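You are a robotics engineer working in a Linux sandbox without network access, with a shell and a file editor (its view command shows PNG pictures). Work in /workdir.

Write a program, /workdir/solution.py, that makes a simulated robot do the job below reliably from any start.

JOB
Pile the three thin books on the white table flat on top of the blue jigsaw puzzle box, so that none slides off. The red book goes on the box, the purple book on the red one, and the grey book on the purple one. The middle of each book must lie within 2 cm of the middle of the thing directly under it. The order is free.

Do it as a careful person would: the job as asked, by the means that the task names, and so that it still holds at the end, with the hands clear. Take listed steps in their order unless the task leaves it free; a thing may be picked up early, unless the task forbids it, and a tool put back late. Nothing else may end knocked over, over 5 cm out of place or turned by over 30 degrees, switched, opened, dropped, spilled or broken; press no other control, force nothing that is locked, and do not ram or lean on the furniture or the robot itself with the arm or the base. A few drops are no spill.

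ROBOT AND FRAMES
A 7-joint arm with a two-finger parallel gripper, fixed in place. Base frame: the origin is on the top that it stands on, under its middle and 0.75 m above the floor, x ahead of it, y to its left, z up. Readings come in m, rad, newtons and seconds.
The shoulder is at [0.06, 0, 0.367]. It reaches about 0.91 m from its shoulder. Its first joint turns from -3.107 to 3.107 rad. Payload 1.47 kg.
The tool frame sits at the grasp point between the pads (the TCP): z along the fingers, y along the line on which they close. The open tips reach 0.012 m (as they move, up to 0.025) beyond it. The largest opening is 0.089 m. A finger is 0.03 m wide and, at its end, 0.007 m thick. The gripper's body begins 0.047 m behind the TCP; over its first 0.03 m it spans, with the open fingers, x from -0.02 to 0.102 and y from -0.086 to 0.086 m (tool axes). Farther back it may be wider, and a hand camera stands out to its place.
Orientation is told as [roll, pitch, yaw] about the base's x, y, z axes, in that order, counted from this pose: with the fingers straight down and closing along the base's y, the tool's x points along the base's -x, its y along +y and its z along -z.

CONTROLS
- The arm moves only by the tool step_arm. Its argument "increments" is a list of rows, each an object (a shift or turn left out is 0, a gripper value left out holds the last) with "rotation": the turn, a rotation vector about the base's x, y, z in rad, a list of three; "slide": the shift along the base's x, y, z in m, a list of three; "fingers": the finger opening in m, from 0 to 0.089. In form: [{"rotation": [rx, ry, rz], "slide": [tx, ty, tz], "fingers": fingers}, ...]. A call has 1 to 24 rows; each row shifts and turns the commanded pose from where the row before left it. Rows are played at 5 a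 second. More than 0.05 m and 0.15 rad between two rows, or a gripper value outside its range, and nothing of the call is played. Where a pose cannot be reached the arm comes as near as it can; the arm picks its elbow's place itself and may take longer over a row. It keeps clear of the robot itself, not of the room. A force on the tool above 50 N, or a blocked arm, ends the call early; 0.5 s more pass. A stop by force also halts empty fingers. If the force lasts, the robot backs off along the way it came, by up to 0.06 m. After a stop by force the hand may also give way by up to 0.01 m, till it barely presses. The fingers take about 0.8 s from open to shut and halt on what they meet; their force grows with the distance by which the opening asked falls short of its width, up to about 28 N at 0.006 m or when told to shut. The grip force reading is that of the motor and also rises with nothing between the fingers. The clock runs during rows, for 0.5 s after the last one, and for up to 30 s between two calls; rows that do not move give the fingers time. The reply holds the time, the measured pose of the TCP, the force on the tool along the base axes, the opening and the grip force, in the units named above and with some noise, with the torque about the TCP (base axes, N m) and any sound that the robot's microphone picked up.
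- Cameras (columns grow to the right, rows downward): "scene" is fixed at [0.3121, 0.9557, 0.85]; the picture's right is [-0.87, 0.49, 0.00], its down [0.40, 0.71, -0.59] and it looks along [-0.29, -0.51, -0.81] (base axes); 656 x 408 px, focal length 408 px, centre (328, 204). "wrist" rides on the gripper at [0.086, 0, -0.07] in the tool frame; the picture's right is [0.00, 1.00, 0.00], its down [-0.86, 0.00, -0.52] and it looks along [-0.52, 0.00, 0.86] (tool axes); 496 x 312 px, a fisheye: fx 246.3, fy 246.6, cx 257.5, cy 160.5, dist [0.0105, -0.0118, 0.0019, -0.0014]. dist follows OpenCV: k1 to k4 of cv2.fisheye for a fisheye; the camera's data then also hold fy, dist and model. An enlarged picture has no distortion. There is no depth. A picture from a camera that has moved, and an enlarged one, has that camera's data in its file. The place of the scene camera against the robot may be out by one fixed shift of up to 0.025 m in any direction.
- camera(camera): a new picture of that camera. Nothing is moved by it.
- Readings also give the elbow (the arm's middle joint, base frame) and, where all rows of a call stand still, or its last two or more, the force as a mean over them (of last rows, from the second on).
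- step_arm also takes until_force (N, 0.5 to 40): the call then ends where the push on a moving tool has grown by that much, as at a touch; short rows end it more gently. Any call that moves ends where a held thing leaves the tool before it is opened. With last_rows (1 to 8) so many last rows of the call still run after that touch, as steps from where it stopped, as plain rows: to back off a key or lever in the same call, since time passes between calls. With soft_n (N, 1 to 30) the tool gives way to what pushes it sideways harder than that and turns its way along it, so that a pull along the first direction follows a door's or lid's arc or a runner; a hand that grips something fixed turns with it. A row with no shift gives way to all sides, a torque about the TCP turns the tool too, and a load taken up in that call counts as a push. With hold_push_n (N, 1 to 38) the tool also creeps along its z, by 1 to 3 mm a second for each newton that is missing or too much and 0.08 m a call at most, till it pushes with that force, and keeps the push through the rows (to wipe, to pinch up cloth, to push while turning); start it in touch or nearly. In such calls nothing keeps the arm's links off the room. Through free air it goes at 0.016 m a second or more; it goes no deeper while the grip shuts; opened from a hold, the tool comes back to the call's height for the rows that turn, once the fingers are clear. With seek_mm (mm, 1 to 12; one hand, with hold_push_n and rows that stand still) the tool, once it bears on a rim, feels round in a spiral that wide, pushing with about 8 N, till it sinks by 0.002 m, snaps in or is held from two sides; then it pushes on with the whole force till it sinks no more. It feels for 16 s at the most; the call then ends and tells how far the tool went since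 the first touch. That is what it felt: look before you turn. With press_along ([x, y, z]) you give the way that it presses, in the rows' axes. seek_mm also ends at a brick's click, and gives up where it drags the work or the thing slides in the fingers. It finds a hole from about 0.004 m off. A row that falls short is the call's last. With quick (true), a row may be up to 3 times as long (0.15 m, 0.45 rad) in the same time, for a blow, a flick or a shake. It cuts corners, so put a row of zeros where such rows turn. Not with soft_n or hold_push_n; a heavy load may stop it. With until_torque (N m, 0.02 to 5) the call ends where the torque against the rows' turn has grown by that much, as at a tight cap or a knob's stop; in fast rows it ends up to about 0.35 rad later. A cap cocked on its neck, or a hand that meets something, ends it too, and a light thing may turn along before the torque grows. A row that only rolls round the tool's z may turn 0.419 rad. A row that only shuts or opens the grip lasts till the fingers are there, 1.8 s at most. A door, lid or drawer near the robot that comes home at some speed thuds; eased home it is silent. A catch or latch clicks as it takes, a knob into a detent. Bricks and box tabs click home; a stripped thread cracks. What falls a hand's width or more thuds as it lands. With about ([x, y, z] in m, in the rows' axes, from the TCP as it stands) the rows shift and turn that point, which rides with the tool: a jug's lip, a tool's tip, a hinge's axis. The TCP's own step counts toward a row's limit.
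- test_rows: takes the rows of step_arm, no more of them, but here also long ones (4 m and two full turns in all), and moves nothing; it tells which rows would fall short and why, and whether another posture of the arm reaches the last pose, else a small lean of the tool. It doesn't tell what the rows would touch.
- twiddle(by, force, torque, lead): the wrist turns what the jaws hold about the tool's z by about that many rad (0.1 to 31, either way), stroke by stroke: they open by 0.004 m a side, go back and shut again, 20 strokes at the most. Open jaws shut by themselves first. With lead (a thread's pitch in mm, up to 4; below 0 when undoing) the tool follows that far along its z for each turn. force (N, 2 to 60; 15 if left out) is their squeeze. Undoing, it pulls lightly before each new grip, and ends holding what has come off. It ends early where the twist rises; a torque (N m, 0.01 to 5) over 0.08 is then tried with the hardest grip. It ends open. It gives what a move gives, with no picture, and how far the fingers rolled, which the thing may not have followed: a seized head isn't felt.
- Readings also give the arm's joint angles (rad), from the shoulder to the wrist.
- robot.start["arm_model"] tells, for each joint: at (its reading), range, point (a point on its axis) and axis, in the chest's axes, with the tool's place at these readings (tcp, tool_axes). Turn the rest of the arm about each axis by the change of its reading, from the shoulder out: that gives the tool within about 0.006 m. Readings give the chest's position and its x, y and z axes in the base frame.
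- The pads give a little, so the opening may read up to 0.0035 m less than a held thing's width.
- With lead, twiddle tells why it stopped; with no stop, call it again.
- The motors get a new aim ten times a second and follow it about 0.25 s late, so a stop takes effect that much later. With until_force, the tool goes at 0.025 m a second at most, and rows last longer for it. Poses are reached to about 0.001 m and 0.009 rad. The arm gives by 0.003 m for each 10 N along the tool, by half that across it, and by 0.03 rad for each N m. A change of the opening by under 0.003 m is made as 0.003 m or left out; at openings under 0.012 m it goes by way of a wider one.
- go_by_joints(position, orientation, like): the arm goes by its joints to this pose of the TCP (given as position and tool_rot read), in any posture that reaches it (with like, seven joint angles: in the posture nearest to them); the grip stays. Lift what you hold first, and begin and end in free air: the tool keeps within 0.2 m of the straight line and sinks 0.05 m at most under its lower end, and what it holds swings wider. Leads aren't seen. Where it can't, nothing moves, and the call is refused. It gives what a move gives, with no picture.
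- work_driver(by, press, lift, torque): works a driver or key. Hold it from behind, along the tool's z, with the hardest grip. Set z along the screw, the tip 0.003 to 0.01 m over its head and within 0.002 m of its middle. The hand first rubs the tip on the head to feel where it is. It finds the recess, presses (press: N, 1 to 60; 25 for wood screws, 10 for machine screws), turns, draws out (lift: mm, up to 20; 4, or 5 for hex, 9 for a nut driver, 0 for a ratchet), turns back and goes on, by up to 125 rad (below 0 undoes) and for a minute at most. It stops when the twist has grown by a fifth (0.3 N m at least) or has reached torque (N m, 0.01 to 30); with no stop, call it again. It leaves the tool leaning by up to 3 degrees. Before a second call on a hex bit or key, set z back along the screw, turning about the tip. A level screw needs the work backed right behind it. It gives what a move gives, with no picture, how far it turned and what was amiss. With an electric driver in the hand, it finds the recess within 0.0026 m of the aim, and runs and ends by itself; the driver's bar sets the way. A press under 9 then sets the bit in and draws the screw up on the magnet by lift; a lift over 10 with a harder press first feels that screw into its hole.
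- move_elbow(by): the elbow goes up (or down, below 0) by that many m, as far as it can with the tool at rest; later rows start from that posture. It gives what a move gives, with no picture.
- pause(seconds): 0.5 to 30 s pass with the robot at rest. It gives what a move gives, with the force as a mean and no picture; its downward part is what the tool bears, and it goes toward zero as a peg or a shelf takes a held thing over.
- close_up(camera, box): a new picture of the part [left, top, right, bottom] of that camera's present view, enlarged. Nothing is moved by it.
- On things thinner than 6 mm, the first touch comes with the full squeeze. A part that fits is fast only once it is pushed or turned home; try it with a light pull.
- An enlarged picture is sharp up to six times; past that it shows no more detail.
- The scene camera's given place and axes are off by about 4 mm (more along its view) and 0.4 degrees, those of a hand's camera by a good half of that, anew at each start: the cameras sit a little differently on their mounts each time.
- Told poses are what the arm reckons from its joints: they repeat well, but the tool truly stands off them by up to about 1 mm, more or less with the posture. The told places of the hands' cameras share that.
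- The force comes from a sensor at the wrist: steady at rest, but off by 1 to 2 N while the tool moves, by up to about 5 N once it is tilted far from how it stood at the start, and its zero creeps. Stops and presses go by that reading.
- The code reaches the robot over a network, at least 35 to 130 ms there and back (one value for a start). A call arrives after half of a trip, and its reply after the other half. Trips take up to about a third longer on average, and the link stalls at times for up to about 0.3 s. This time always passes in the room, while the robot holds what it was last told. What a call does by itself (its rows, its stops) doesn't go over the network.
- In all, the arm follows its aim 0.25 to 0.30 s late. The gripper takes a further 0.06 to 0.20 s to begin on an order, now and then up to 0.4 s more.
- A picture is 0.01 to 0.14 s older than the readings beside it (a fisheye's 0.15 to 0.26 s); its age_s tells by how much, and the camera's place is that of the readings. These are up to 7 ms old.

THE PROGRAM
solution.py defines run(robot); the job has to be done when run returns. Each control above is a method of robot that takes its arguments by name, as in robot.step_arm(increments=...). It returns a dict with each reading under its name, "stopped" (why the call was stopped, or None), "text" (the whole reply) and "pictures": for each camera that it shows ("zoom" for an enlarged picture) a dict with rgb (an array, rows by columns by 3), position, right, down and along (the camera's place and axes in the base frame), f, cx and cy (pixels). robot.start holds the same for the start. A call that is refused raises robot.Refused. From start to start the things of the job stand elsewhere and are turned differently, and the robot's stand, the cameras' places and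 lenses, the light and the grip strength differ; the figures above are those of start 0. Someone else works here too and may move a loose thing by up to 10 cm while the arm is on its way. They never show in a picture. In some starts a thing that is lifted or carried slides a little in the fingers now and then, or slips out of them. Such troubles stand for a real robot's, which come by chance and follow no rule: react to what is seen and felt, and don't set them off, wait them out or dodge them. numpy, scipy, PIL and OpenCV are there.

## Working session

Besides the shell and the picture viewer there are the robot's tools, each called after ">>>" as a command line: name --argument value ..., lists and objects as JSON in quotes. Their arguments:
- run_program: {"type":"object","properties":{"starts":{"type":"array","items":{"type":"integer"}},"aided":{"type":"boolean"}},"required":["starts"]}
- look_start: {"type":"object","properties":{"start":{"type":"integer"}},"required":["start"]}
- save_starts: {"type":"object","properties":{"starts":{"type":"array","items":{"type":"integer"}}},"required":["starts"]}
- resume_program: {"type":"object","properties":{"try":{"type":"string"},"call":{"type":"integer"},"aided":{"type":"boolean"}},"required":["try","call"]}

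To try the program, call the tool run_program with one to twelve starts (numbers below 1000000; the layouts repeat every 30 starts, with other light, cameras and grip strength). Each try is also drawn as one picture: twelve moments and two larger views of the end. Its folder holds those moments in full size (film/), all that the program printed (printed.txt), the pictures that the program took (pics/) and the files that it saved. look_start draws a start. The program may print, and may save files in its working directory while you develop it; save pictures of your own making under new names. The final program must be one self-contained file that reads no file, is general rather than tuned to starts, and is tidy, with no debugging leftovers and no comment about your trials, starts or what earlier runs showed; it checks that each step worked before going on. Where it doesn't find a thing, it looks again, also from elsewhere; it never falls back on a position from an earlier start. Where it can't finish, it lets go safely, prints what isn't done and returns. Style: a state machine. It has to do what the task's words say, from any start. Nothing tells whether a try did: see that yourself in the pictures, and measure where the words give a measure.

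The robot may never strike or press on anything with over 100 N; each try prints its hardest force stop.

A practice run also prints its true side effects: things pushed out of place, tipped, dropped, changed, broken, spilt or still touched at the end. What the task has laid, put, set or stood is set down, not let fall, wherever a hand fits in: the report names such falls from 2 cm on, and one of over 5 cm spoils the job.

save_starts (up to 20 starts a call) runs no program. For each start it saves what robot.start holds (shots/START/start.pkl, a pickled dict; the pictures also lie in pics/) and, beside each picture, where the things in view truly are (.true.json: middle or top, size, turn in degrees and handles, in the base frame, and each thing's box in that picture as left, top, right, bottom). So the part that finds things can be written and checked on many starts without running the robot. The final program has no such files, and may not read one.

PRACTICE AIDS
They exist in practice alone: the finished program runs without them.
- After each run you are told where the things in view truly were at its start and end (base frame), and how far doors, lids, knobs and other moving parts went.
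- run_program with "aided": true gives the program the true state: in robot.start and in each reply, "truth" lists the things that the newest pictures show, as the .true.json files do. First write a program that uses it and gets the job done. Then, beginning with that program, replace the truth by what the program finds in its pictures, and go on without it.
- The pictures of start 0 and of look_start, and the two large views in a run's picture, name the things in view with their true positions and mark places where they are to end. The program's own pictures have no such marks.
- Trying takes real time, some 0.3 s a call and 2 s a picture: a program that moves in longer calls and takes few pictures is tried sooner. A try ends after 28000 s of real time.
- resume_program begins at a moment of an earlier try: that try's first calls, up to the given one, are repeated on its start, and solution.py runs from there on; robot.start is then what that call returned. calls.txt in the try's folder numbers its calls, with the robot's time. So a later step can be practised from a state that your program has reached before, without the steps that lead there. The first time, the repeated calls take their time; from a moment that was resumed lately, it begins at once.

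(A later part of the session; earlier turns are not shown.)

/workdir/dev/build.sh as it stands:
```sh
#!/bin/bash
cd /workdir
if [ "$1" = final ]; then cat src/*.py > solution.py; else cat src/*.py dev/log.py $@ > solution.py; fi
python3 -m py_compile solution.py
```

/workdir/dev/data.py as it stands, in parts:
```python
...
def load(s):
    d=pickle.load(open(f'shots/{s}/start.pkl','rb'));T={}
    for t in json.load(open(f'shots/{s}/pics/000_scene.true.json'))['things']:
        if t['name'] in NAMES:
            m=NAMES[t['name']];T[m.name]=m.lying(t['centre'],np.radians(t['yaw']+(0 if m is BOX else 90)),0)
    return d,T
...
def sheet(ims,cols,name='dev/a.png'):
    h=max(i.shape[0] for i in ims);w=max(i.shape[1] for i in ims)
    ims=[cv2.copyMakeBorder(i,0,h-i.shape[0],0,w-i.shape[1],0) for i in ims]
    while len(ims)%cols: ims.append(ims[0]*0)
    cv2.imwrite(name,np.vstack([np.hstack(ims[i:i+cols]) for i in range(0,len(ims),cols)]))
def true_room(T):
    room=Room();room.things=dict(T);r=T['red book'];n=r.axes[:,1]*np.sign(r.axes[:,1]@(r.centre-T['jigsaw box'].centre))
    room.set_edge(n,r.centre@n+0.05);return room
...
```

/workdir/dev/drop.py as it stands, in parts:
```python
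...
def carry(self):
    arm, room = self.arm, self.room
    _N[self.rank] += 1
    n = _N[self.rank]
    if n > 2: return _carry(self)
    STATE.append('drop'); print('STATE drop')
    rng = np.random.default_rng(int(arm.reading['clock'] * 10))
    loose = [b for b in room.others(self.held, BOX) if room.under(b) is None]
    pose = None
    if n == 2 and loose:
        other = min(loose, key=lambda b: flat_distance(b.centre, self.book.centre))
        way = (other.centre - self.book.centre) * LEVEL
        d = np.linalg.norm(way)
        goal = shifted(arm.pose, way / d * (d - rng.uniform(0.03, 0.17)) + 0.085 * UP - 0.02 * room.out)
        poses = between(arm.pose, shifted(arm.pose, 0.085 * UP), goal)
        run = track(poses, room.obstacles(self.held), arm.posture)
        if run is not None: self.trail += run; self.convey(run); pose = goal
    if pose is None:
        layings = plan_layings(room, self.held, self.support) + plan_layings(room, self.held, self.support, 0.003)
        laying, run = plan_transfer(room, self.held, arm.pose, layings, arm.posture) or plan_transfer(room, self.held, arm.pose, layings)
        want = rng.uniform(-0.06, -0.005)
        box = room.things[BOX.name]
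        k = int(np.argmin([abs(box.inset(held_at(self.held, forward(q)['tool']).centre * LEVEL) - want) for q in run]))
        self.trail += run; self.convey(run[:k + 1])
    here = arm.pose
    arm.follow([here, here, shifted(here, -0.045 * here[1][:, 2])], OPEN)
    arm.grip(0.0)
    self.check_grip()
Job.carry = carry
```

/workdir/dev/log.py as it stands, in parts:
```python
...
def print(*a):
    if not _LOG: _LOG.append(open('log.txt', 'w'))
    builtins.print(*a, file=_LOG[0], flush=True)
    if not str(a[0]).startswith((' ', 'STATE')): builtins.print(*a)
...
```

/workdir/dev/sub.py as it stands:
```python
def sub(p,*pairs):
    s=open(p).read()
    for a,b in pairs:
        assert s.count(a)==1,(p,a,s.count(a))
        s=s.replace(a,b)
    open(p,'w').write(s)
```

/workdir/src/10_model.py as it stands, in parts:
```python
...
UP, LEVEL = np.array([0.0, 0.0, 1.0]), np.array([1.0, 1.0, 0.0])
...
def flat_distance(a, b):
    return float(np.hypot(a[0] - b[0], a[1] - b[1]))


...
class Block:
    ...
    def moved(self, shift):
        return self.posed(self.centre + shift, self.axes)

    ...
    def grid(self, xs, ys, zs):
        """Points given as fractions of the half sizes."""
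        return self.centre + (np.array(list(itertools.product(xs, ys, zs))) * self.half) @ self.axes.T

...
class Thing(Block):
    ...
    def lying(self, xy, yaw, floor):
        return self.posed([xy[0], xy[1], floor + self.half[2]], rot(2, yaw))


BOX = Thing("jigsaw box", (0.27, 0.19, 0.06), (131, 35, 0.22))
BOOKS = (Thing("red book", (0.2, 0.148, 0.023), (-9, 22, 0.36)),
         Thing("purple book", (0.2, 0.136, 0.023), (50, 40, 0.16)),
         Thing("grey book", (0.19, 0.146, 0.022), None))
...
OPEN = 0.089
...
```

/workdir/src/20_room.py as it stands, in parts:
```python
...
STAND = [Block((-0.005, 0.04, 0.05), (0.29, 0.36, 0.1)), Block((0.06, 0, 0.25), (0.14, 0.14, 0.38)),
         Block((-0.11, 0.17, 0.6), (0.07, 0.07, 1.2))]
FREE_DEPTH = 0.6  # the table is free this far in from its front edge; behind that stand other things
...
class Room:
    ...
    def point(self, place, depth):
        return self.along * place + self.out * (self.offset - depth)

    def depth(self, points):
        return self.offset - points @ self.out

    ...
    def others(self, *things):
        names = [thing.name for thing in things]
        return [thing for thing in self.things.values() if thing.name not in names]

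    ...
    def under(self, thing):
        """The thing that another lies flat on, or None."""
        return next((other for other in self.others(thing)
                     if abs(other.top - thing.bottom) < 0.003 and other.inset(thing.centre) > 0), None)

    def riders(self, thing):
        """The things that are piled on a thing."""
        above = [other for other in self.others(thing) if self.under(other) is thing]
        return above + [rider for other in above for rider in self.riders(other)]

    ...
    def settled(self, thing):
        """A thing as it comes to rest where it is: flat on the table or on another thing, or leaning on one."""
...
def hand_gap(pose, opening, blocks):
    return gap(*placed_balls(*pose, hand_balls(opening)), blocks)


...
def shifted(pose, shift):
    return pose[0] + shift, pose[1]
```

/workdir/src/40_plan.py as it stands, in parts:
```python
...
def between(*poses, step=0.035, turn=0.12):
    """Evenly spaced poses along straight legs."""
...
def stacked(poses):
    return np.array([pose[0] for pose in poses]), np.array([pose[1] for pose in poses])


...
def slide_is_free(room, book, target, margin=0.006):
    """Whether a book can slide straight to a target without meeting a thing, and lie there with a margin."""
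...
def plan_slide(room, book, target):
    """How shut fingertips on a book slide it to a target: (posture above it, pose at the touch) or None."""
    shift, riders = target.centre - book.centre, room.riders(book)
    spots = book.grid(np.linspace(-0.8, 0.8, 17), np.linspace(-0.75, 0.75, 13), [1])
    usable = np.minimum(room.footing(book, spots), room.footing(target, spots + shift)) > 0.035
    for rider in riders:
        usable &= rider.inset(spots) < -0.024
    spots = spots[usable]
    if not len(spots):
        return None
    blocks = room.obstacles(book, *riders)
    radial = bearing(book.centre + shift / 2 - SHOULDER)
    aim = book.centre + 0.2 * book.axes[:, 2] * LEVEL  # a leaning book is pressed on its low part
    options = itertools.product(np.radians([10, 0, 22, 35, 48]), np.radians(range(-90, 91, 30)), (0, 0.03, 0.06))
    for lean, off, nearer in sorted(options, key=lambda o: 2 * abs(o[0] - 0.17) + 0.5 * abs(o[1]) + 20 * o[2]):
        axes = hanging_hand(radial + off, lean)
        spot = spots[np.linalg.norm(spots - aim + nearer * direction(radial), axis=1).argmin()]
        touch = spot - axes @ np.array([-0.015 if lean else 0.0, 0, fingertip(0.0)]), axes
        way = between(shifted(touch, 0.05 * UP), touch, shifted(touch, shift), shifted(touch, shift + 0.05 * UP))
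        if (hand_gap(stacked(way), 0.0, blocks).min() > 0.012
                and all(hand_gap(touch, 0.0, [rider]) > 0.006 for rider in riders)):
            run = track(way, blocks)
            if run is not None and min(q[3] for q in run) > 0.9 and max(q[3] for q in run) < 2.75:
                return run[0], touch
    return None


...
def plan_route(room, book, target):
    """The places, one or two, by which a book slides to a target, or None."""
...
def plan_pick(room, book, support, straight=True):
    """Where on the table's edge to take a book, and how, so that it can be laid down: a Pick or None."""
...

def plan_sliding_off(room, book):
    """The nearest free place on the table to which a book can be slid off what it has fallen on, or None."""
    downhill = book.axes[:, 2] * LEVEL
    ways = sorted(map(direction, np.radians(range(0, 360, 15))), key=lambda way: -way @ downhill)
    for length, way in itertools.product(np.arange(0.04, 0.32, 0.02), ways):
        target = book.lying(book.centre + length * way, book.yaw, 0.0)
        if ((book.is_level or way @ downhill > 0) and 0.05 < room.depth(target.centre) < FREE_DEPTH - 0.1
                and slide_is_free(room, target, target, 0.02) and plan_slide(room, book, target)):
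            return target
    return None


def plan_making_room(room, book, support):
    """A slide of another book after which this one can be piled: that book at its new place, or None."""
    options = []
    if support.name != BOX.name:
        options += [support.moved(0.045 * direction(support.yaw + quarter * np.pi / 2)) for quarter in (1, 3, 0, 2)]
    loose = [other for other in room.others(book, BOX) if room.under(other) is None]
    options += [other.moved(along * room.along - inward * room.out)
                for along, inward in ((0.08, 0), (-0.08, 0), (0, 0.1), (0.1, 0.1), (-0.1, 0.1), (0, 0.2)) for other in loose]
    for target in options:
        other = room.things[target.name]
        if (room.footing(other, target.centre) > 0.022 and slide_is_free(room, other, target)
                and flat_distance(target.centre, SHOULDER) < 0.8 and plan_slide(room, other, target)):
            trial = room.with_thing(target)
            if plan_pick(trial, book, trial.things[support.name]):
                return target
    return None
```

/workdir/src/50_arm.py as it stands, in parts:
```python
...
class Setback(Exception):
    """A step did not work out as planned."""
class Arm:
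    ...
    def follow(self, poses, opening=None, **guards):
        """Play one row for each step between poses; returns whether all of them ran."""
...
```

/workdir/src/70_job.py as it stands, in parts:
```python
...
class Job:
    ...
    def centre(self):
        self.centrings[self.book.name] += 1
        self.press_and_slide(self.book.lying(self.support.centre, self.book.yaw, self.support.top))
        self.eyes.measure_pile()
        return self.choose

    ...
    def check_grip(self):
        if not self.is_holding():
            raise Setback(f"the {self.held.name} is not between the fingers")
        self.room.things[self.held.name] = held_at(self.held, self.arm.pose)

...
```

>>> run_program --starts '[25,26,27]' --aided true

```text
start 25: the program ran to its end; ended at 90 s after 66 calls; force stops 0; side effects: none; picture: runs/015_start25/film.png
truly, at the start (base frame, m): book mountain roads middle [0.502, 0.205, 0.012], turned 135.0 degrees; box of jigsaw puzzle middle [0.263, 0.376, 0.03], turned 67.0 degrees; book garden stories middle [0.325, 0.028, 0.012], turned 135.0 degrees; book desert cooking middle [0.682, 0.386, 0.011], turned 135.0 degrees
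truly, at the end (base frame, m): book mountain roads middle [0.507, 0.206, 0.012], turned 138.0 degrees; box of jigsaw puzzle middle [0.262, 0.376, 0.03], turned 67.0 degrees; book garden stories middle [0.325, 0.028, 0.012], turned 135.0 degrees; book desert cooking middle [0.682, 0.386, 0.011], turned 135.0 degrees
Not done: the red book does not lie on the jigsaw box; the purple book does not lie on the red book; the grey book does not lie on the purple book.

start 26: the program ran to its end; ended at 258 s after 210 calls; force stops 0; side effects: none; picture: runs/015_start26/film.png
truly, at the start (base frame, m): book mountain roads middle [0.467, 0.17, 0.012], turned 135.0 degrees; box of jigsaw puzzle middle [0.31, 0.386, 0.03], turned -80.0 degrees; book garden stories middle [0.29, -0.007, 0.012], turned 135.0 degrees; book desert cooking middle [0.647, 0.35, 0.011], turned 135.0 degrees
truly, at the end (base frame, m): book mountain roads middle [0.532, 0.265, 0.028], turned 45.0 degrees; box of jigsaw puzzle middle [0.305, 0.391, 0.03], turned -80.0 degrees; book garden stories middle [0.29, -0.007, 0.012], turned 135.0 degrees; book desert cooking middle [0.647, 0.35, 0.011], turned 57.0 degrees
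carry: the red book is not between the fingers
carry: the red book is not between the fingers
plan: there is no way to slide the red book off what it lies on
plan: there is no way to slide the red book off what it lies on
plan: there is no way to slide the red book off what it lies on
plan: there is no way to slide the red book off what it lies on
plan: there is no way to slide the red book off what it lies on
plan: there is no way to slide the red book off what it lies on
plan: there is no way to slide the red book off what it lies on
plan: there is no way to slide the red book off what it lies on
plan: there is no way to slide the red book off what it lies on
plan: there is no way to slide the red book off what it lies on
plan: there is no way to slide the red book off what it lies on
plan: there is no way to slide the red book off what it lies on
plan: there is no way to slide the red book off what it lies on
Not done: the red book does not lie on the jigsaw box; the purple book does not lie on the red book; the grey book does not lie on the purple book.

start 27: the program ran to its end; ended at 103 s after 67 calls; force stops 0; side effects: none; picture: runs/015_start27/film.png
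truly, at the start (base frame, m): book mountain roads middle [0.502, 0.205, 0.012], turned 135.0 degrees; box of jigsaw puzzle middle [0.327, 0.589, 0.03], turned 102.0 degrees; book garden stories middle [0.325, 0.028, 0.012], turned 135.0 degrees; book desert cooking middle [0.682, 0.386, 0.011], turned 135.0 degrees
truly, at the end (base frame, m): book mountain roads middle [0.508, 0.197, 0.012], turned 135.0 degrees; box of jigsaw puzzle middle [0.327, 0.589, 0.03], turned 102.0 degrees; book garden stories middle [0.325, 0.028, 0.012], turned 135.0 degrees; book desert cooking middle [0.682, 0.386, 0.011], turned 135.0 degrees
Not done: the red book does not lie on the jigsaw box; the purple book does not lie on the red book; the grey book does not lie on the purple book.
```

```bash
cd /workdir; grep -A14 'STATE drop' runs/015_start25/log.txt | cut -c1-220 | head -30; grep 'EDGE' runs/015_*/log.txt; grep 'END surv' runs/015_*/log.txt | cut -c1-330;  grep  'STATE\|END sear\|END loca' runs/015_start26/log.txt | cut -c1-300 | head -60
```

```text
STATE drop
     72.5 step_arm {'n': 10} p[0.5163, 0.1831, 0.1092] r[-1.56, 0.016, -2.838] F[1.3, 0.6, -4.7] M[-0.19, -0.27, 0.22] w0.0229 g28 q[-0.41, 1.14, 0.36, 1.62, 0.93, 1.52, -1.07] 
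     74.2 step_arm {'n': 6} p[0.4505, 0.2532, 0.1091] r[-1.529, 0.029, -2.739] F[1.1, 0.9, -4.5] M[-0.18, -0.29, 0.21] w0.0229 g27 q[-0.33, 1.04, 0.42, 1.84, 0.95, 1.39, -1.16] 
     75.8 step_arm {'n': 2} p[0.4679, 0.2129, 0.1101] r[-1.532, 0.03, -2.737] F[1.3, 1.3, -2.4] M[-0.05, 0.01, 0.2] w0.0887 g0 q[-0.38, 1.06, 0.38, 1.76, 0.89, 1.47, -1.13] 
     78.1 step_arm {'n': 1} p[0.4691, 0.2123, 0.111] r[-1.519, 0.035, -2.741] F[0.9, 1.1, 0.3] M[-0.32, -0.27, 0.17] w0.0272 g28 q[-0.38, 1.05, 0.38, 1.77, 0.89, 1.46, -1.13] 
STATE let_go 0
STATE put_back 0
     80.9 step_arm {'n': 10} p[0.5611, 0.1346, 0.0814] r[-1.574, 0.0, -2.908] F[1.0, 0.7, 0.2] M[-0.35, -0.25, 0.18] w0.0272 g28 q[-0.45, 1.3, 0.34, 1.36, 0.9, 1.6, -0.99] 
     82.2 step_arm {'n': 4} p[0.5605, 0.1359, 0.0276] r[-1.587, 0.002, -2.909] F[1.3, 0.3, -0.1] M[0.05, -0.17, 0.12] w0.0245 g28 q[-0.43, 1.48, 0.33, 1.19, 0.88, 1.62, -1.0] 
     84.1 step_arm {'until_force': 8, 'n': 6} p[0.5611, 0.1342, 0.0118] r[-1.583, -0.001, -2.913] F[1.1, 0.7, 0.2] M[0.17, 0.03, 0.08] w0.0229 g28 q[-0.42, 1.54, 0.33, 1.13, 0.87, 1.62, -1.0] 
     86.1 step_arm {'n': 1} p[0.5611, 0.1344, 0.0107] r[-1.574, -0.005, -2.913] F[0.9, 0.6, 0.2] M[-0.02, -0.02, 0.16] w0.0547 g0 q[-0.42, 1.53, 0.33, 1.14, 0.87, 1.62, -1.0] 
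  END put_back cpu 0.0 red[0.507 0.177 0.012] 51 err[ 1 -1 -1] pur[0.326 0.028 0.012] 45 err[ 1  0 -1] jig[0.263 0.375 0.03 ] 67 err[ 0 -1  0] gre[0.684 0.385 0.011] 45 err[ 2 -1  0]
     87.7 step_arm {'n': 5} p[0.5752, 0.0691, 0.0114] r[-1.569, 0.002, -2.913] F[1.0, 0.6, 0.2] M[-0.02, -0.02, 0.16] w0.0547 g0 q[-0.48, 1.64, 0.3, 0.88, 0.82, 1.77, -0.92] 
     89.8 step_arm {'n': 8} p[0.575, 0.0694, 0.1223] r[-1.569, 0.002, -2.915] F[1.1, 0.6, -0.1] M[0.02, 0.0, 0.18] w0.0547 g0 q[-0.52, 1.25, 0.29, 1.29, 0.88, 1.74, -0.93] 
  END let_go cpu 0.0 red[0.507 0.177 0.012] 51 err[ 1 -1 -1] pur[0.326 0.028 0.012] 45 err[ 1  0 -1] jig[0.263 0.375 0.03 ] 67 err[ 0 -1  0] gre[0.684 0.385 0.011] 45 err[ 2 -1  0]
runs/015_start25/log.txt:  EDGE -44.89 0.2613 shift {'scene': array([-0.0049,  0.0141,  0.0129]), 'wrist': array([0.0002, 0.0007, 0.    ])}
runs/015_start26/log.txt:  EDGE -45.07 0.2586 shift {'scene': array([-0.0027,  0.0128,  0.0049]), 'wrist': array([-0.0014,  0.0003,  0.    ])}
runs/015_start27/log.txt:  EDGE -45.01 0.2588 shift {'scene': array([-0.0021,  0.0142,  0.0083]), 'wrist': array([ 0.0008, -0.    , -0.    ])}
runs/015_start25/log.txt:  END survey cpu 7.6 red[0.503 0.205 0.012] 45 err[ 1  0 -1] pur[0.326 0.028 0.012] 45 err[ 1  0 -1] jig[0.263 0.375 0.03 ] 67 err[ 0 -1  0] gre[0.684 0.385 0.011] 45 err[ 2 -1  0]
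runs/015_start26/log.txt:  END survey cpu 7.6 red[0.467 0.17  0.012] 45 err[ 0  0 -1] pur[ 0.291 -0.006  0.012] 45 err[ 1  1 -1] jig[0.31  0.386 0.03 ] -80 err[0 0 0] gre[0.647 0.351 0.011] 45 err[0 1 0]
runs/015_start27/log.txt:  END survey cpu 8.0 red[0.502 0.206 0.012] 45 err[ 0  1 -1] pur[0.325 0.029 0.012] 45 err[ 0  1 -1] jig[0.326 0.589 0.03 ] -78 err[-1  0  0] gre[0.681 0.385 0.011] 45 err[-1 -1  0]
STATE survey 0
STATE locate 0
  END locate cpu 0.2 red[0.467 0.17  0.012] 45 err[ 0  0 -1] pur[ 0.291 -0.006  0.012] 45 err[ 1  1 -1] jig[0.31  0.386 0.03 ] -80 err[0 0 0] gre[0.647 0.351 0.011] 45 err[0 1 0]
STATE plan 0
STATE slide 0
STATE locate 0
  END locate cpu 0.3 red[0.484 0.158 0.012] 50 err[ 0 -1 -1] pur[ 0.291 -0.006  0.012] 45 err[ 1  1 -1] jig[0.31  0.386 0.03 ] -80 err[0 0 0] gre[0.647 0.351 0.011] 45 err[0 1 0]
STATE plan 0
STATE grasp 0
STATE lift 0
STATE drop
STATE recover 0
STATE search 0
  END search cpu 0.2 red[0.472 0.204 0.012] 52 err[ 0  1 -1] pur[ 0.291 -0.006  0.012] 45 err[ 1  1 -1] jig[0.31  0.386 0.03 ] -80 err[ 5 -5  0] gre[0.647 0.351 0.011] 45 err[0 1 0]
STATE review 0
STATE locate 0
  END locate cpu 0.3 red[0.472 0.203 0.012] 52 err[ 0  0 -1] pur[ 0.291 -0.006  0.012] 45 err[ 1  1 -1] jig[0.305 0.392 0.03 ] -81 err[0 1 0] gre[0.647 0.351 0.011] 45 err[0 1 0]
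STATE plan 0
STATE slide 0
STATE locate 0
  END locate cpu 0.3 red[0.506 0.175 0.012] 54 err[ 1  0 -1] pur[ 0.291 -0.006  0.012] 45 err[ 1  1 -1] jig[0.305 0.392 0.03 ] -81 err[0 1 0] gre[0.647 0.351 0.011] 45 err[0 1 0]
STATE plan 0
STATE grasp 0
STATE lift 0
STATE drop
STATE recover 0
STATE search 0
  END search cpu 2.5 red[0.534 0.266 0.027] 77 err[ 2  1 -1] pur[ 0.291 -0.006  0.012] 45 err[ 1  1 -1] jig[0.305 0.392 0.03 ] -81 err[0 1 0] gre[0.647 0.351 0.011] 45 err[0 1 0]
STATE review 0
STATE locate 0
  END locate cpu 0.3 red[0.533 0.266 0.027] 77 err[ 1  1 -1] pur[ 0.291 -0.006  0.012] 45 err[ 1  1 -1] jig[0.305 0.391 0.03 ] -80 err[0 0 0] gre[0.647 0.351 0.011] 45 err[0 1 0]
STATE plan 0
STATE recover 0
STATE review 0
STATE locate 0
  END locate cpu 0.3 red[0.532 0.265 0.027] 77 err[ 0  0 -1] pur[ 0.291 -0.006  0.012] 45 err[ 1  1 -1] jig[0.305 0.391 0.03 ] -80 err[0 0 0] gre[0.647 0.351 0.011] 45 err[0 1 0]
STATE plan 0
STATE recover 0
STATE review 0
STATE locate 0
  END locate cpu 0.3 red[0.533 0.265 0.027] 77 err[ 1  0 -1] pur[ 0.291 -0.006  0.012] 45 err[ 1  1 -1] jig[0.305 0.391 0.03 ] -81 err[0 0 0] gre[0.647 0.351 0.011] 45 err[0 1 0]
STATE plan 0
STATE recover 0
STATE review 0
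STATE locate 0
  END locate cpu 0.3 red[0.533 0.266 0.027] 77 err[ 1  1 -1] pur[ 0.291 -0.006  0.012] 45 err[ 1  1 -1] jig[0.305 0.391 0.03 ] -80 err[0 0 0] gre[0.647 0.351 0.011] 45 err[0 1 0]
STATE plan 0
STATE recover 0
STATE review 0
STATE locate 0
  END locate cpu 0.3 red[0.533 0.266 0.027] 78 err[ 1  1 -1] pur[ 0.291 -0.006  0.012] 45 err[ 1  1 -1] jig[0.305 0.391 0.03 ] -80 err[0 0 0] gre[0.647 0.351 0.011] 45 err[0 1 0]
STATE plan 0
STATE recover 0
STATE review 0
STATE locate 0
  END locate cpu 0.3 red[0.533 0.266 0.027] 77 err[ 1  1 -1] pur[ 0.291 -0.006  0.012] 45 err[ 1  1 -1] jig[0.305 0.391 0.03 ] -80 err[0 0 0] gre[0.647 0.351 0.011] 45 err[0 1 0]
STATE plan 0
STATE recover 0
STATE review 0
STATE locate 0
```

View /workdir/runs/015_start26/film.png

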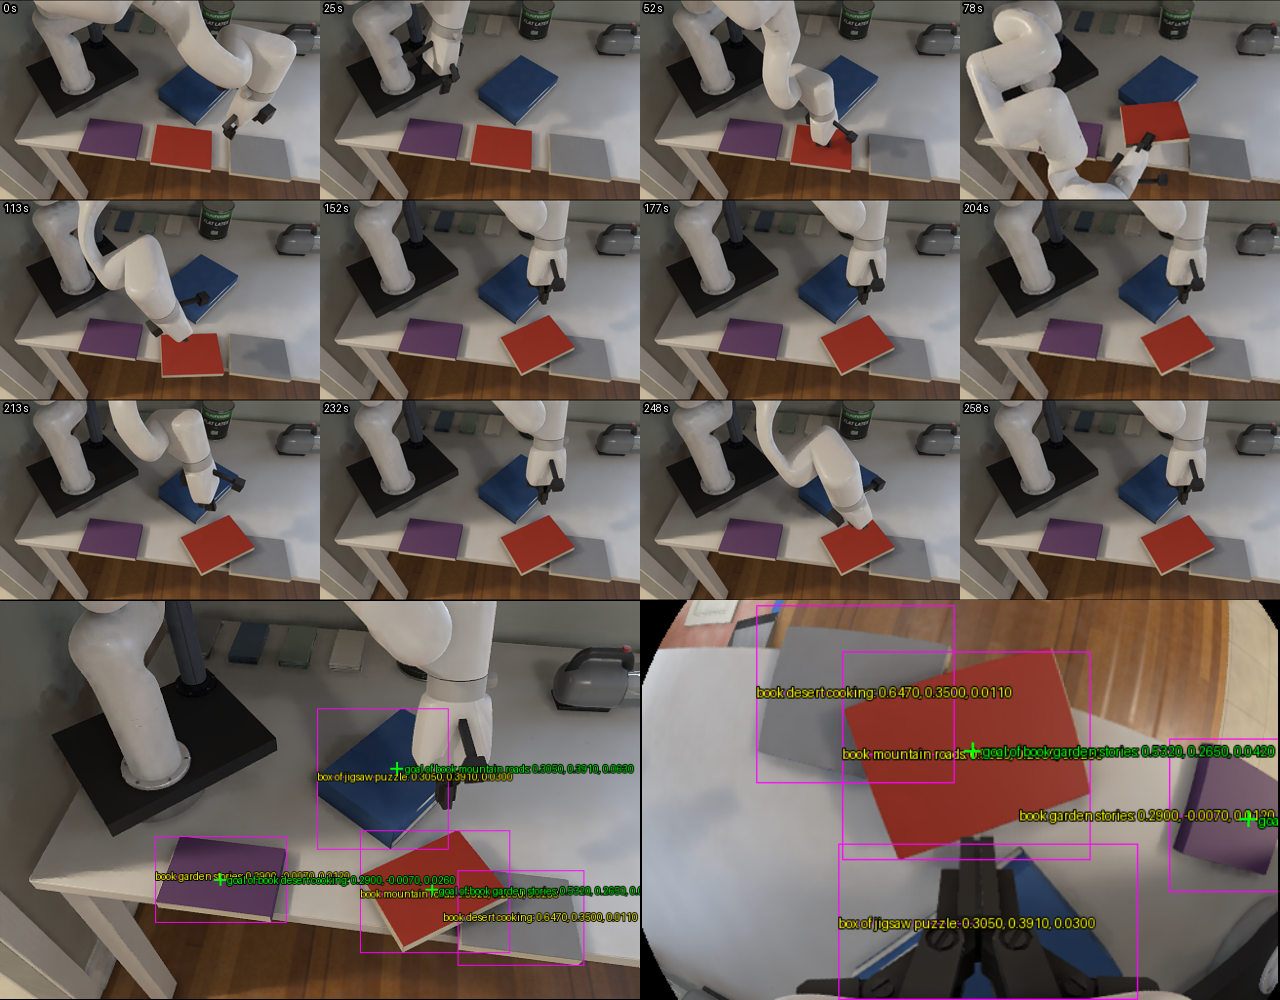

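```bash
cd /workdir; cat > /tmp/ed.py <<'EOF'
exec(open('dev/sub.py').read())
s=open('src/40_plan.py').read()
a=s.index('def plan_sliding_off');b=s.index('def plan_making_room')
s=s[:a]+'''def plan_sliding_off(room, book):
    """The nearest free place on the table to which a book can be slid off what it has fallen on, or None."""
    options = []
    for way in map(direction, np.radians(range(0, 360, 10))):
        last = room.settled(book)
        for length in np.arange(0.01, 0.4, 0.01):
            step = room.settled(book.moved(length * way))
            if step.top > last.top + 0.004 or not 0.035 < room.depth(step.centre) < FREE_DEPTH - 0.1:
                break
            last = step
            if step.bottom < 0.001 and slide_is_free(room, step, step, 0.008):
                options.append((length + 0.1 * (not slide_is_free(room, step, step, 0.018)), step))
                if slide_is_free(room, step, step, 0.018):
                    break
    options.sort(key=lambda option: option[0])
    return next((target for _, target in options if plan_slide(room, book, target)), None)


'''+s[b:]
open('src/40_plan.py','w').write(s)
sub('dev/drop.py',("arm.follow([here, here, shifted(here, -0.045 * here[1][:, 2])], OPEN)","arm.follow([here, here, shifted(here, -0.045 * here[1][:, 2]), shifted(here, -0.09 * here[1][:, 2])], OPEN)"),("rng.uniform(-0.06, -0.005)","rng.uniform(-0.03, 0.02)"),("    self.check_grip()\n","    raise Setback('dropped for a test')\n"))
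EOF
python3 /tmp/ed.py; cat > dev/p3.py <<'EOF'
# random drops: is there a way off, and on from there?
exec(open('dev/data.py').read())
import time,sys
seed=int(sys.argv[3])
for s in range(int(sys.argv[1]),int(sys.argv[2])):
    rng=np.random.default_rng(seed*100+s)
    d,T=load(s);room=true_room(T);k=rng.integers(3);support=room.things[BOX.name]
    for m in BOOKS[:k]:
        support=room.things[m.name]=m.lying(support.centre,T[BOX.name].yaw,support.top)
    book=room.things[BOOKS[k].name];p=min(book.centre@room.along,.5)
    for _ in range(300):
        f=rng.uniform(0.1,1);xy=room.point(p,.03)*f+(1-f)*support.centre+rng.normal(0,.03,3)-.04*room.out
        t=room.settled(book.lying(xy,book.yaw+rng.normal(0,.3),0))
        if t.bottom>.002 and room.under(t) is not support and room.depth(t.centre)>.03 and t.axes[2,2]>.8: break
    room.things[t.name]=t;t0=time.time()
    row='%2d %s tilt %2.0f z %.3f'%(s,t.name[:3],np.degrees(np.arccos(min(1,t.axes[2,2]))),t.centre[2])
    g=plan_sliding_off(room,t)
    if g is None: print(row,'NO WAY OFF',flush=True);continue
    row+=' off by %.2f (%.1fs)'%(flat_distance(g.centre,t.centre),time.time()-t0);book=room.things[t.name]=g
    r=plan_pick(room,book,support)
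    if r is None:
        r=plan_pick(room,book,support,False);row+=' detour'
        if r and not plan_route(room,book,r.book): r=None;row+=' noroute'
    if r is None:
        t=plan_making_room(room,book,support);row+=' NOPICK' if t is None else ' ROOM '+t.name[:3]
    print(row,'%.0fs'%(time.time()-t0),flush=True)
EOF
(OMP_NUM_THREADS=1 timeout 550 python3 dev/p3.py 0 15 0 > dev/o1.txt 2>&1 &  OMP_NUM_THREADS=1 timeout 550 python3 dev/p3.py 15 30 0 > dev/o2.txt 2>&1; wait); cat dev/o1.txt dev/o2.txt
```

```text
 0 gre tilt 25 z 0.046 NO WAY OFF
 1 pur tilt  5 z 0.104 off by 0.15 (3.3s) detour ROOM red 8s
 2 gre tilt 34 z 0.090 NO WAY OFF
 3 gre tilt 34 z 0.090 NO WAY OFF
 4 gre tilt 15 z 0.042 NO WAY OFF
 5 gre tilt 36 z 0.067 NO WAY OFF
 6 pur tilt 17 z 0.042 NO WAY OFF
 7 gre tilt 22 z 0.042 off by 0.03 (1.0s) 1s
 8 gre tilt 35 z 0.088 NO WAY OFF
 9 pur tilt 27 z 0.070 NO WAY OFF
10 gre tilt 37 z 0.087 NO WAY OFF
11 red tilt 17 z 0.047 off by 0.06 (1.5s) 2s
12 pur tilt 31 z 0.079 off by 0.14 (2.1s) 5s
13 gre tilt 22 z 0.042 NO WAY OFF
14 red tilt 25 z 0.047 off by 0.08 (3.0s) 3s
15 gre tilt 36 z 0.067 NO WAY OFF
16 pur tilt 22 z 0.061 NO WAY OFF
17 gre tilt 33 z 0.074 NO WAY OFF
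18 gre tilt 36 z 0.099 NO WAY OFF
19 pur tilt 28 z 0.076 NO WAY OFF
20 gre tilt 33 z 0.082 NO WAY OFF
21 red tilt 12 z 0.054 off by 0.08 (1.9s) 2s
22 gre tilt 33 z 0.091 NO WAY OFF
23 red tilt  6 z 0.023 off by 0.03 (1.3s) 2s
24 pur tilt 31 z 0.078 NO WAY OFF
25 pur tilt 21 z 0.057 NO WAY OFF
26 gre tilt 36 z 0.102 NO WAY OFF
27 red tilt 22 z 0.058 NO WAY OFF
28 pur tilt 18 z 0.045 NO WAY OFF
29 gre tilt 29 z 0.073 NO WAY OFF
```

```bash
cd /workdir; cat > dev/p4.py <<'EOF'
exec(open('dev/data.py').read())
import time,sys
seed=0;ims=[]
for s in map(int,sys.argv[1:]):
    rng=np.random.default_rng(seed*100+s)
    d,T=load(s);room=true_room(T);k=rng.integers(3);support=room.things[BOX.name]
    for m in BOOKS[:k]:
        support=room.things[m.name]=m.lying(support.centre,T[BOX.name].yaw,support.top)
    book=room.things[BOOKS[k].name];p=min(book.centre@room.along,.5)
    for _ in range(300):
        f=rng.uniform(0.1,1);xy=room.point(p,.03)*f+(1-f)*support.centre+rng.normal(0,.03,3)-.04*room.out
        t=room.settled(book.lying(xy,book.yaw+rng.normal(0,.3),0))
        if t.bottom>.002 and room.under(t) is not support and room.depth(t.centre)>.03 and t.axes[2,2]>.8: break
    room.things[t.name]=book=t
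    why=collections.Counter()
    for way in map(direction, np.radians(range(0, 360, 10))):
        last = room.settled(book)
        for length in np.arange(0.01, 0.4, 0.01):
            step = room.settled(book.moved(length * way))
            if step.top > last.top + 0.004: why['jump']+=1;break
            if not 0.035 < room.depth(step.centre) < FREE_DEPTH - 0.1: why['edge']+=1;break
            last = step
            if step.bottom < 0.001 and slide_is_free(room, step, step, 0.008): why['ok' if plan_slide(room,book,step) else 'noslide']+=1;break
    print(s,dict(why))
    im=np.full((400,400,3),255,np.uint8)
    px=lambda P:np.int32(np.c_[P@room.along*400+40,400-(room.depth(P)*400+60)])
    for b in STAND[:1]+room.others():
        cv2.polylines(im,[px(b.grid([-1,1],[-1,1],[-1])[[0,1,3,2]])],True,(0,0,255) if b is book else (0,0,0))
    cv2.line(im,(0,340),(400,340),(0,128,0));cv2.putText(im,str(s),(5,20),0,.6,(0,0,0));ims.append(im[100:])
sheet(ims,4)
EOF
OMP_NUM_THREADS=1 python3 dev/p4.py 0 2 4 5 6 9 13 16 19 25 27 28
```

```text
0 {'noslide': 21, 'jump': 15}
2 {'noslide': 14, 'jump': 20, 'edge': 2}
4 {'noslide': 24, 'jump': 12}
5 {'noslide': 24, 'jump': 11}
6 {'jump': 16, 'noslide': 20}
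9 {'noslide': 12, 'jump': 15, 'edge': 9}
13 {'noslide': 21, 'jump': 15}
16 {'edge': 4, 'jump': 16, 'noslide': 14}
19 {'noslide': 13, 'jump': 11, 'edge': 10}
25 {'noslide': 12, 'jump': 22, 'edge': 1}
27 {'jump': 14, 'noslide': 17, 'edge': 4}
28 {'noslide': 20, 'jump': 15, 'edge': 1}
```

View /workdir/dev/a.png

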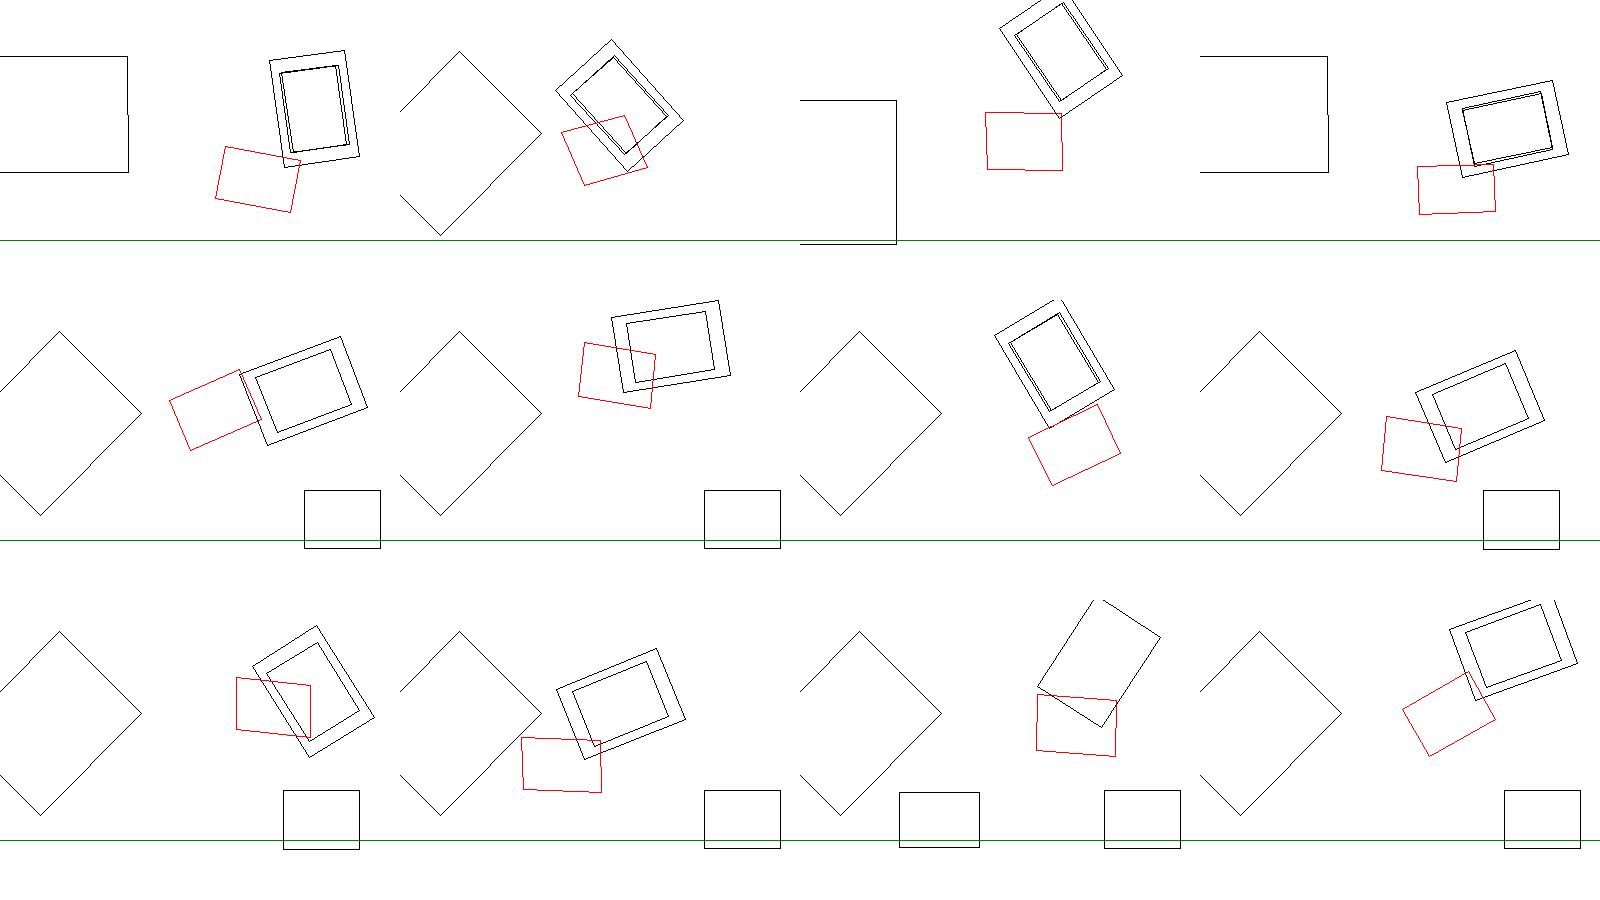

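```bash
cd /workdir; cat > /tmp/ed.py <<'EOF'
exec(open('dev/sub.py').read())
sub('src/40_plan.py',
('''    shift, riders = target.centre - book.centre, room.riders(book)
    spots''','''    shift, riders = (target.centre - book.centre) * LEVEL, room.riders(book)
    spots'''),
('''        way = between(shifted(touch, 0.05 * UP), touch, shifted(touch, shift), shifted(touch, shift + 0.05 * UP))
        if (hand_gap(stacked(way), 0.0, blocks).min() > 0.012
''','''        end = shifted(touch, shift + UP * (target.top - spot[2]))
        way = between(shifted(touch, 0.05 * UP), touch, end, shifted(end, 0.05 * UP))
        if (hand_gap(stacked(way), 0.0, blocks).min() > 0.012 and hand_gap(way[0], 0.0, [book]) > 0.03
'''))
EOF
python3 /tmp/ed.py; (OMP_NUM_THREADS=1 timeout 550 python3 dev/p3.py 0 15 0 > dev/o1.txt 2>&1 &  OMP_NUM_THREADS=1 timeout 550 python3 dev/p3.py 15 30 0 > dev/o2.txt 2>&1; wait); cat dev/o1.txt dev/o2.txt; dev/build.sh dev/drop.py
```

```text
 0 gre tilt 25 z 0.046 off by 0.05 (1.0s) 3s
 1 pur tilt  5 z 0.104 off by 0.15 (3.3s) detour ROOM red 8s
 2 gre tilt 34 z 0.090 off by 0.13 (1.2s) 6s
 3 gre tilt 34 z 0.090 off by 0.12 (1.6s) 2s
 4 gre tilt 15 z 0.042 off by 0.03 (0.9s) 1s
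 5 gre tilt 36 z 0.067 off by 0.06 (1.3s) 2s
 6 pur tilt 17 z 0.042 off by 0.03 (0.9s) 2s
 7 gre tilt 22 z 0.042 off by 0.03 (0.8s) 1s
 8 gre tilt 35 z 0.088 off by 0.11 (1.4s) 10s
 9 pur tilt 27 z 0.070 off by 0.13 (1.2s) 2s
10 gre tilt 37 z 0.087 off by 0.10 (1.4s) 2s
11 red tilt 17 z 0.047 off by 0.06 (1.5s) 2s
12 pur tilt 31 z 0.079 off by 0.07 (1.5s) 4s
13 gre tilt 22 z 0.042 off by 0.03 (0.9s) 2s
14 red tilt 25 z 0.047 off by 0.05 (1.5s) 2s
15 gre tilt 36 z 0.067 off by 0.07 (1.5s) 6s
16 pur tilt 22 z 0.061 off by 0.10 (2.3s) 3s
17 gre tilt 33 z 0.074 off by 0.08 (1.3s) 2s
18 gre tilt 36 z 0.099 off by 0.19 (1.3s) 6s
19 pur tilt 28 z 0.076 off by 0.13 (2.0s) 2s
20 gre tilt 33 z 0.082 off by 0.11 (1.3s) 23s
21 red tilt 12 z 0.054 off by 0.08 (1.5s) 2s
22 gre tilt 33 z 0.091 off by 0.13 (1.3s) 2s
23 red tilt  6 z 0.023 off by 0.03 (1.1s) 1s
24 pur tilt 31 z 0.078 off by 0.15 (0.9s) 1s
25 pur tilt 21 z 0.057 off by 0.07 (0.8s) 1s
26 gre tilt 36 z 0.102 off by 0.14 (1.3s) 4s
27 red tilt 22 z 0.058 off by 0.10 (1.6s) 3s
28 pur tilt 18 z 0.045 off by 0.04 (0.9s) 1s
29 gre tilt 29 z 0.073 off by 0.08 (1.3s) 2s
```

>>> run_program --starts '[25,26,27]' --aided true

```text
start 25: the program ran to its end; ended at 347 s after 257 calls; force stops 0; side effects: none; picture: runs/016_start25/film.png
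truly, at the start (base frame, m): book mountain roads middle [0.502, 0.205, 0.012], turned 135.0 degrees; box of jigsaw puzzle middle [0.263, 0.376, 0.03], turned 67.0 degrees; book garden stories middle [0.325, 0.028, 0.012], turned 135.0 degrees; book desert cooking middle [0.682, 0.386, 0.011], turned 135.0 degrees
truly, at the end (base frame, m): book mountain roads middle [0.508, 0.172, 0.012], turned 146.0 degrees; box of jigsaw puzzle middle [0.262, 0.377, 0.03], turned 67.0 degrees; book garden stories middle [0.266, -0.029, 0.012], turned 135.0 degrees; book desert cooking middle [0.683, 0.386, 0.011], turned 135.0 degrees
carry: dropped for a test
carry: dropped for a test
plan: there is no way to bring the red book to the pile
plan: there is no way to bring the red book to the pile
plan: there is no way to bring the red book to the pile
plan: there is no way to bring the red book to the pile
plan: there is no way to bring the red book to the pile
plan: there is no way to bring the red book to the pile
plan: there is no way to bring the red book to the pile
plan: there is no way to bring the red book to the pile
plan: there is no way to bring the red book to the pile
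plan: there is no way to bring the red book to the pile
plan: there is no way to bring the red book to the pile
plan: there is no way to bring the red book to the pile
plan: there is no way to bring the red book to the pile
Not done: the red book does not lie on the jigsaw box; the purple book does not lie on the red book; the grey book does not lie on the purple book.

start 26: the program ran to its end; ended at 323 s after 232 calls; force stops 0; side effects: none; picture: runs/016_start26/film.png
truly, at the start (base frame, m): book mountain roads middle [0.467, 0.17, 0.012], turned 135.0 degrees; box of jigsaw puzzle middle [0.31, 0.386, 0.03], turned -80.0 degrees; book garden stories middle [0.29, -0.007, 0.012], turned 135.0 degrees; book desert cooking middle [0.647, 0.35, 0.011], turned 135.0 degrees
truly, at the end (base frame, m): book mountain roads middle [0.563, 0.483, 0.012], turned -124.0 degrees; box of jigsaw puzzle middle [0.31, 0.386, 0.03], turned -80.0 degrees; book garden stories middle [0.29, -0.007, 0.012], turned 135.0 degrees; book desert cooking middle [0.647, 0.35, 0.011], turned 135.0 degrees
truly, parts that move: hand vacuum power button slides from 0 (shut) to 2 (open) mm: -0 at the start, -0 to -0 on the way, -0 at the end
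carry: dropped for a test
carry: dropped for a test
plan: there is no way to bring the red book to the pile
plan: there is no way to bring the red book to the pile
plan: there is no way to bring the red book to the pile
plan: there is no way to bring the red book to the pile
plan: there is no way to bring the red book to the pile
plan: there is no way to bring the red book to the pile
plan: there is no way to bring the red book to the pile
plan: there is no way to bring the red book to the pile
plan: there is no way to bring the red book to the pile
plan: there is no way to bring the red book to the pile
plan: there is no way to bring the red book to the pile
plan: there is no way to bring the red book to the pile
plan: there is no way to bring the red book to the pile
Not done: the red book does not lie on the jigsaw box; the purple book does not lie on the red book; the grey book does not lie on the purple book.

start 27: the program ran to its end; ended at 310 s after 233 calls; force stops 0; side effects: none; picture: runs/016_start27/film.png
truly, at the start (base frame, m): book mountain roads middle [0.502, 0.205, 0.012], turned 135.0 degrees; box of jigsaw puzzle middle [0.327, 0.589, 0.03], turned 102.0 degrees; book garden stories middle [0.325, 0.028, 0.012], turned 135.0 degrees; book desert cooking middle [0.682, 0.386, 0.011], turned 135.0 degrees
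truly, at the end (base frame, m): book mountain roads middle [0.613, 0.267, 0.028], turned 45.0 degrees; box of jigsaw puzzle middle [0.327, 0.591, 0.03], turned 102.0 degrees; book garden stories middle [0.325, 0.028, 0.012], turned 135.0 degrees; book desert cooking middle [0.683, 0.385, 0.011], turned 100.0 degrees
truly, parts that move: hand vacuum power button slides from 0 (shut) to 2 (open) mm: -0 at the start, -0 to -0 on the way, -0 at the end
grasp: something has been moved
carry: dropped for a test
carry: dropped for a test
plan: there is no way to slide the red book off what it lies on
plan: there is no way to slide the red book off what it lies on
plan: there is no way to slide the red book off what it lies on
plan: there is no way to slide the red book off what it lies on
plan: there is no way to slide the red book off what it lies on
plan: there is no way to slide the red book off what it lies on
plan: there is no way to slide the red book off what it lies on
plan: there is no way to slide the red book off what it lies on
plan: there is no way to slide the red book off what it lies on
plan: there is no way to slide the red book off what it lies on
plan: there is no way to slide the red book off what it lies on
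plan: there is no way to slide the red book off what it lies on
Not done: the red book does not lie on the jigsaw box; the purple book does not lie on the red book; the grey book does not lie on the purple book.
```

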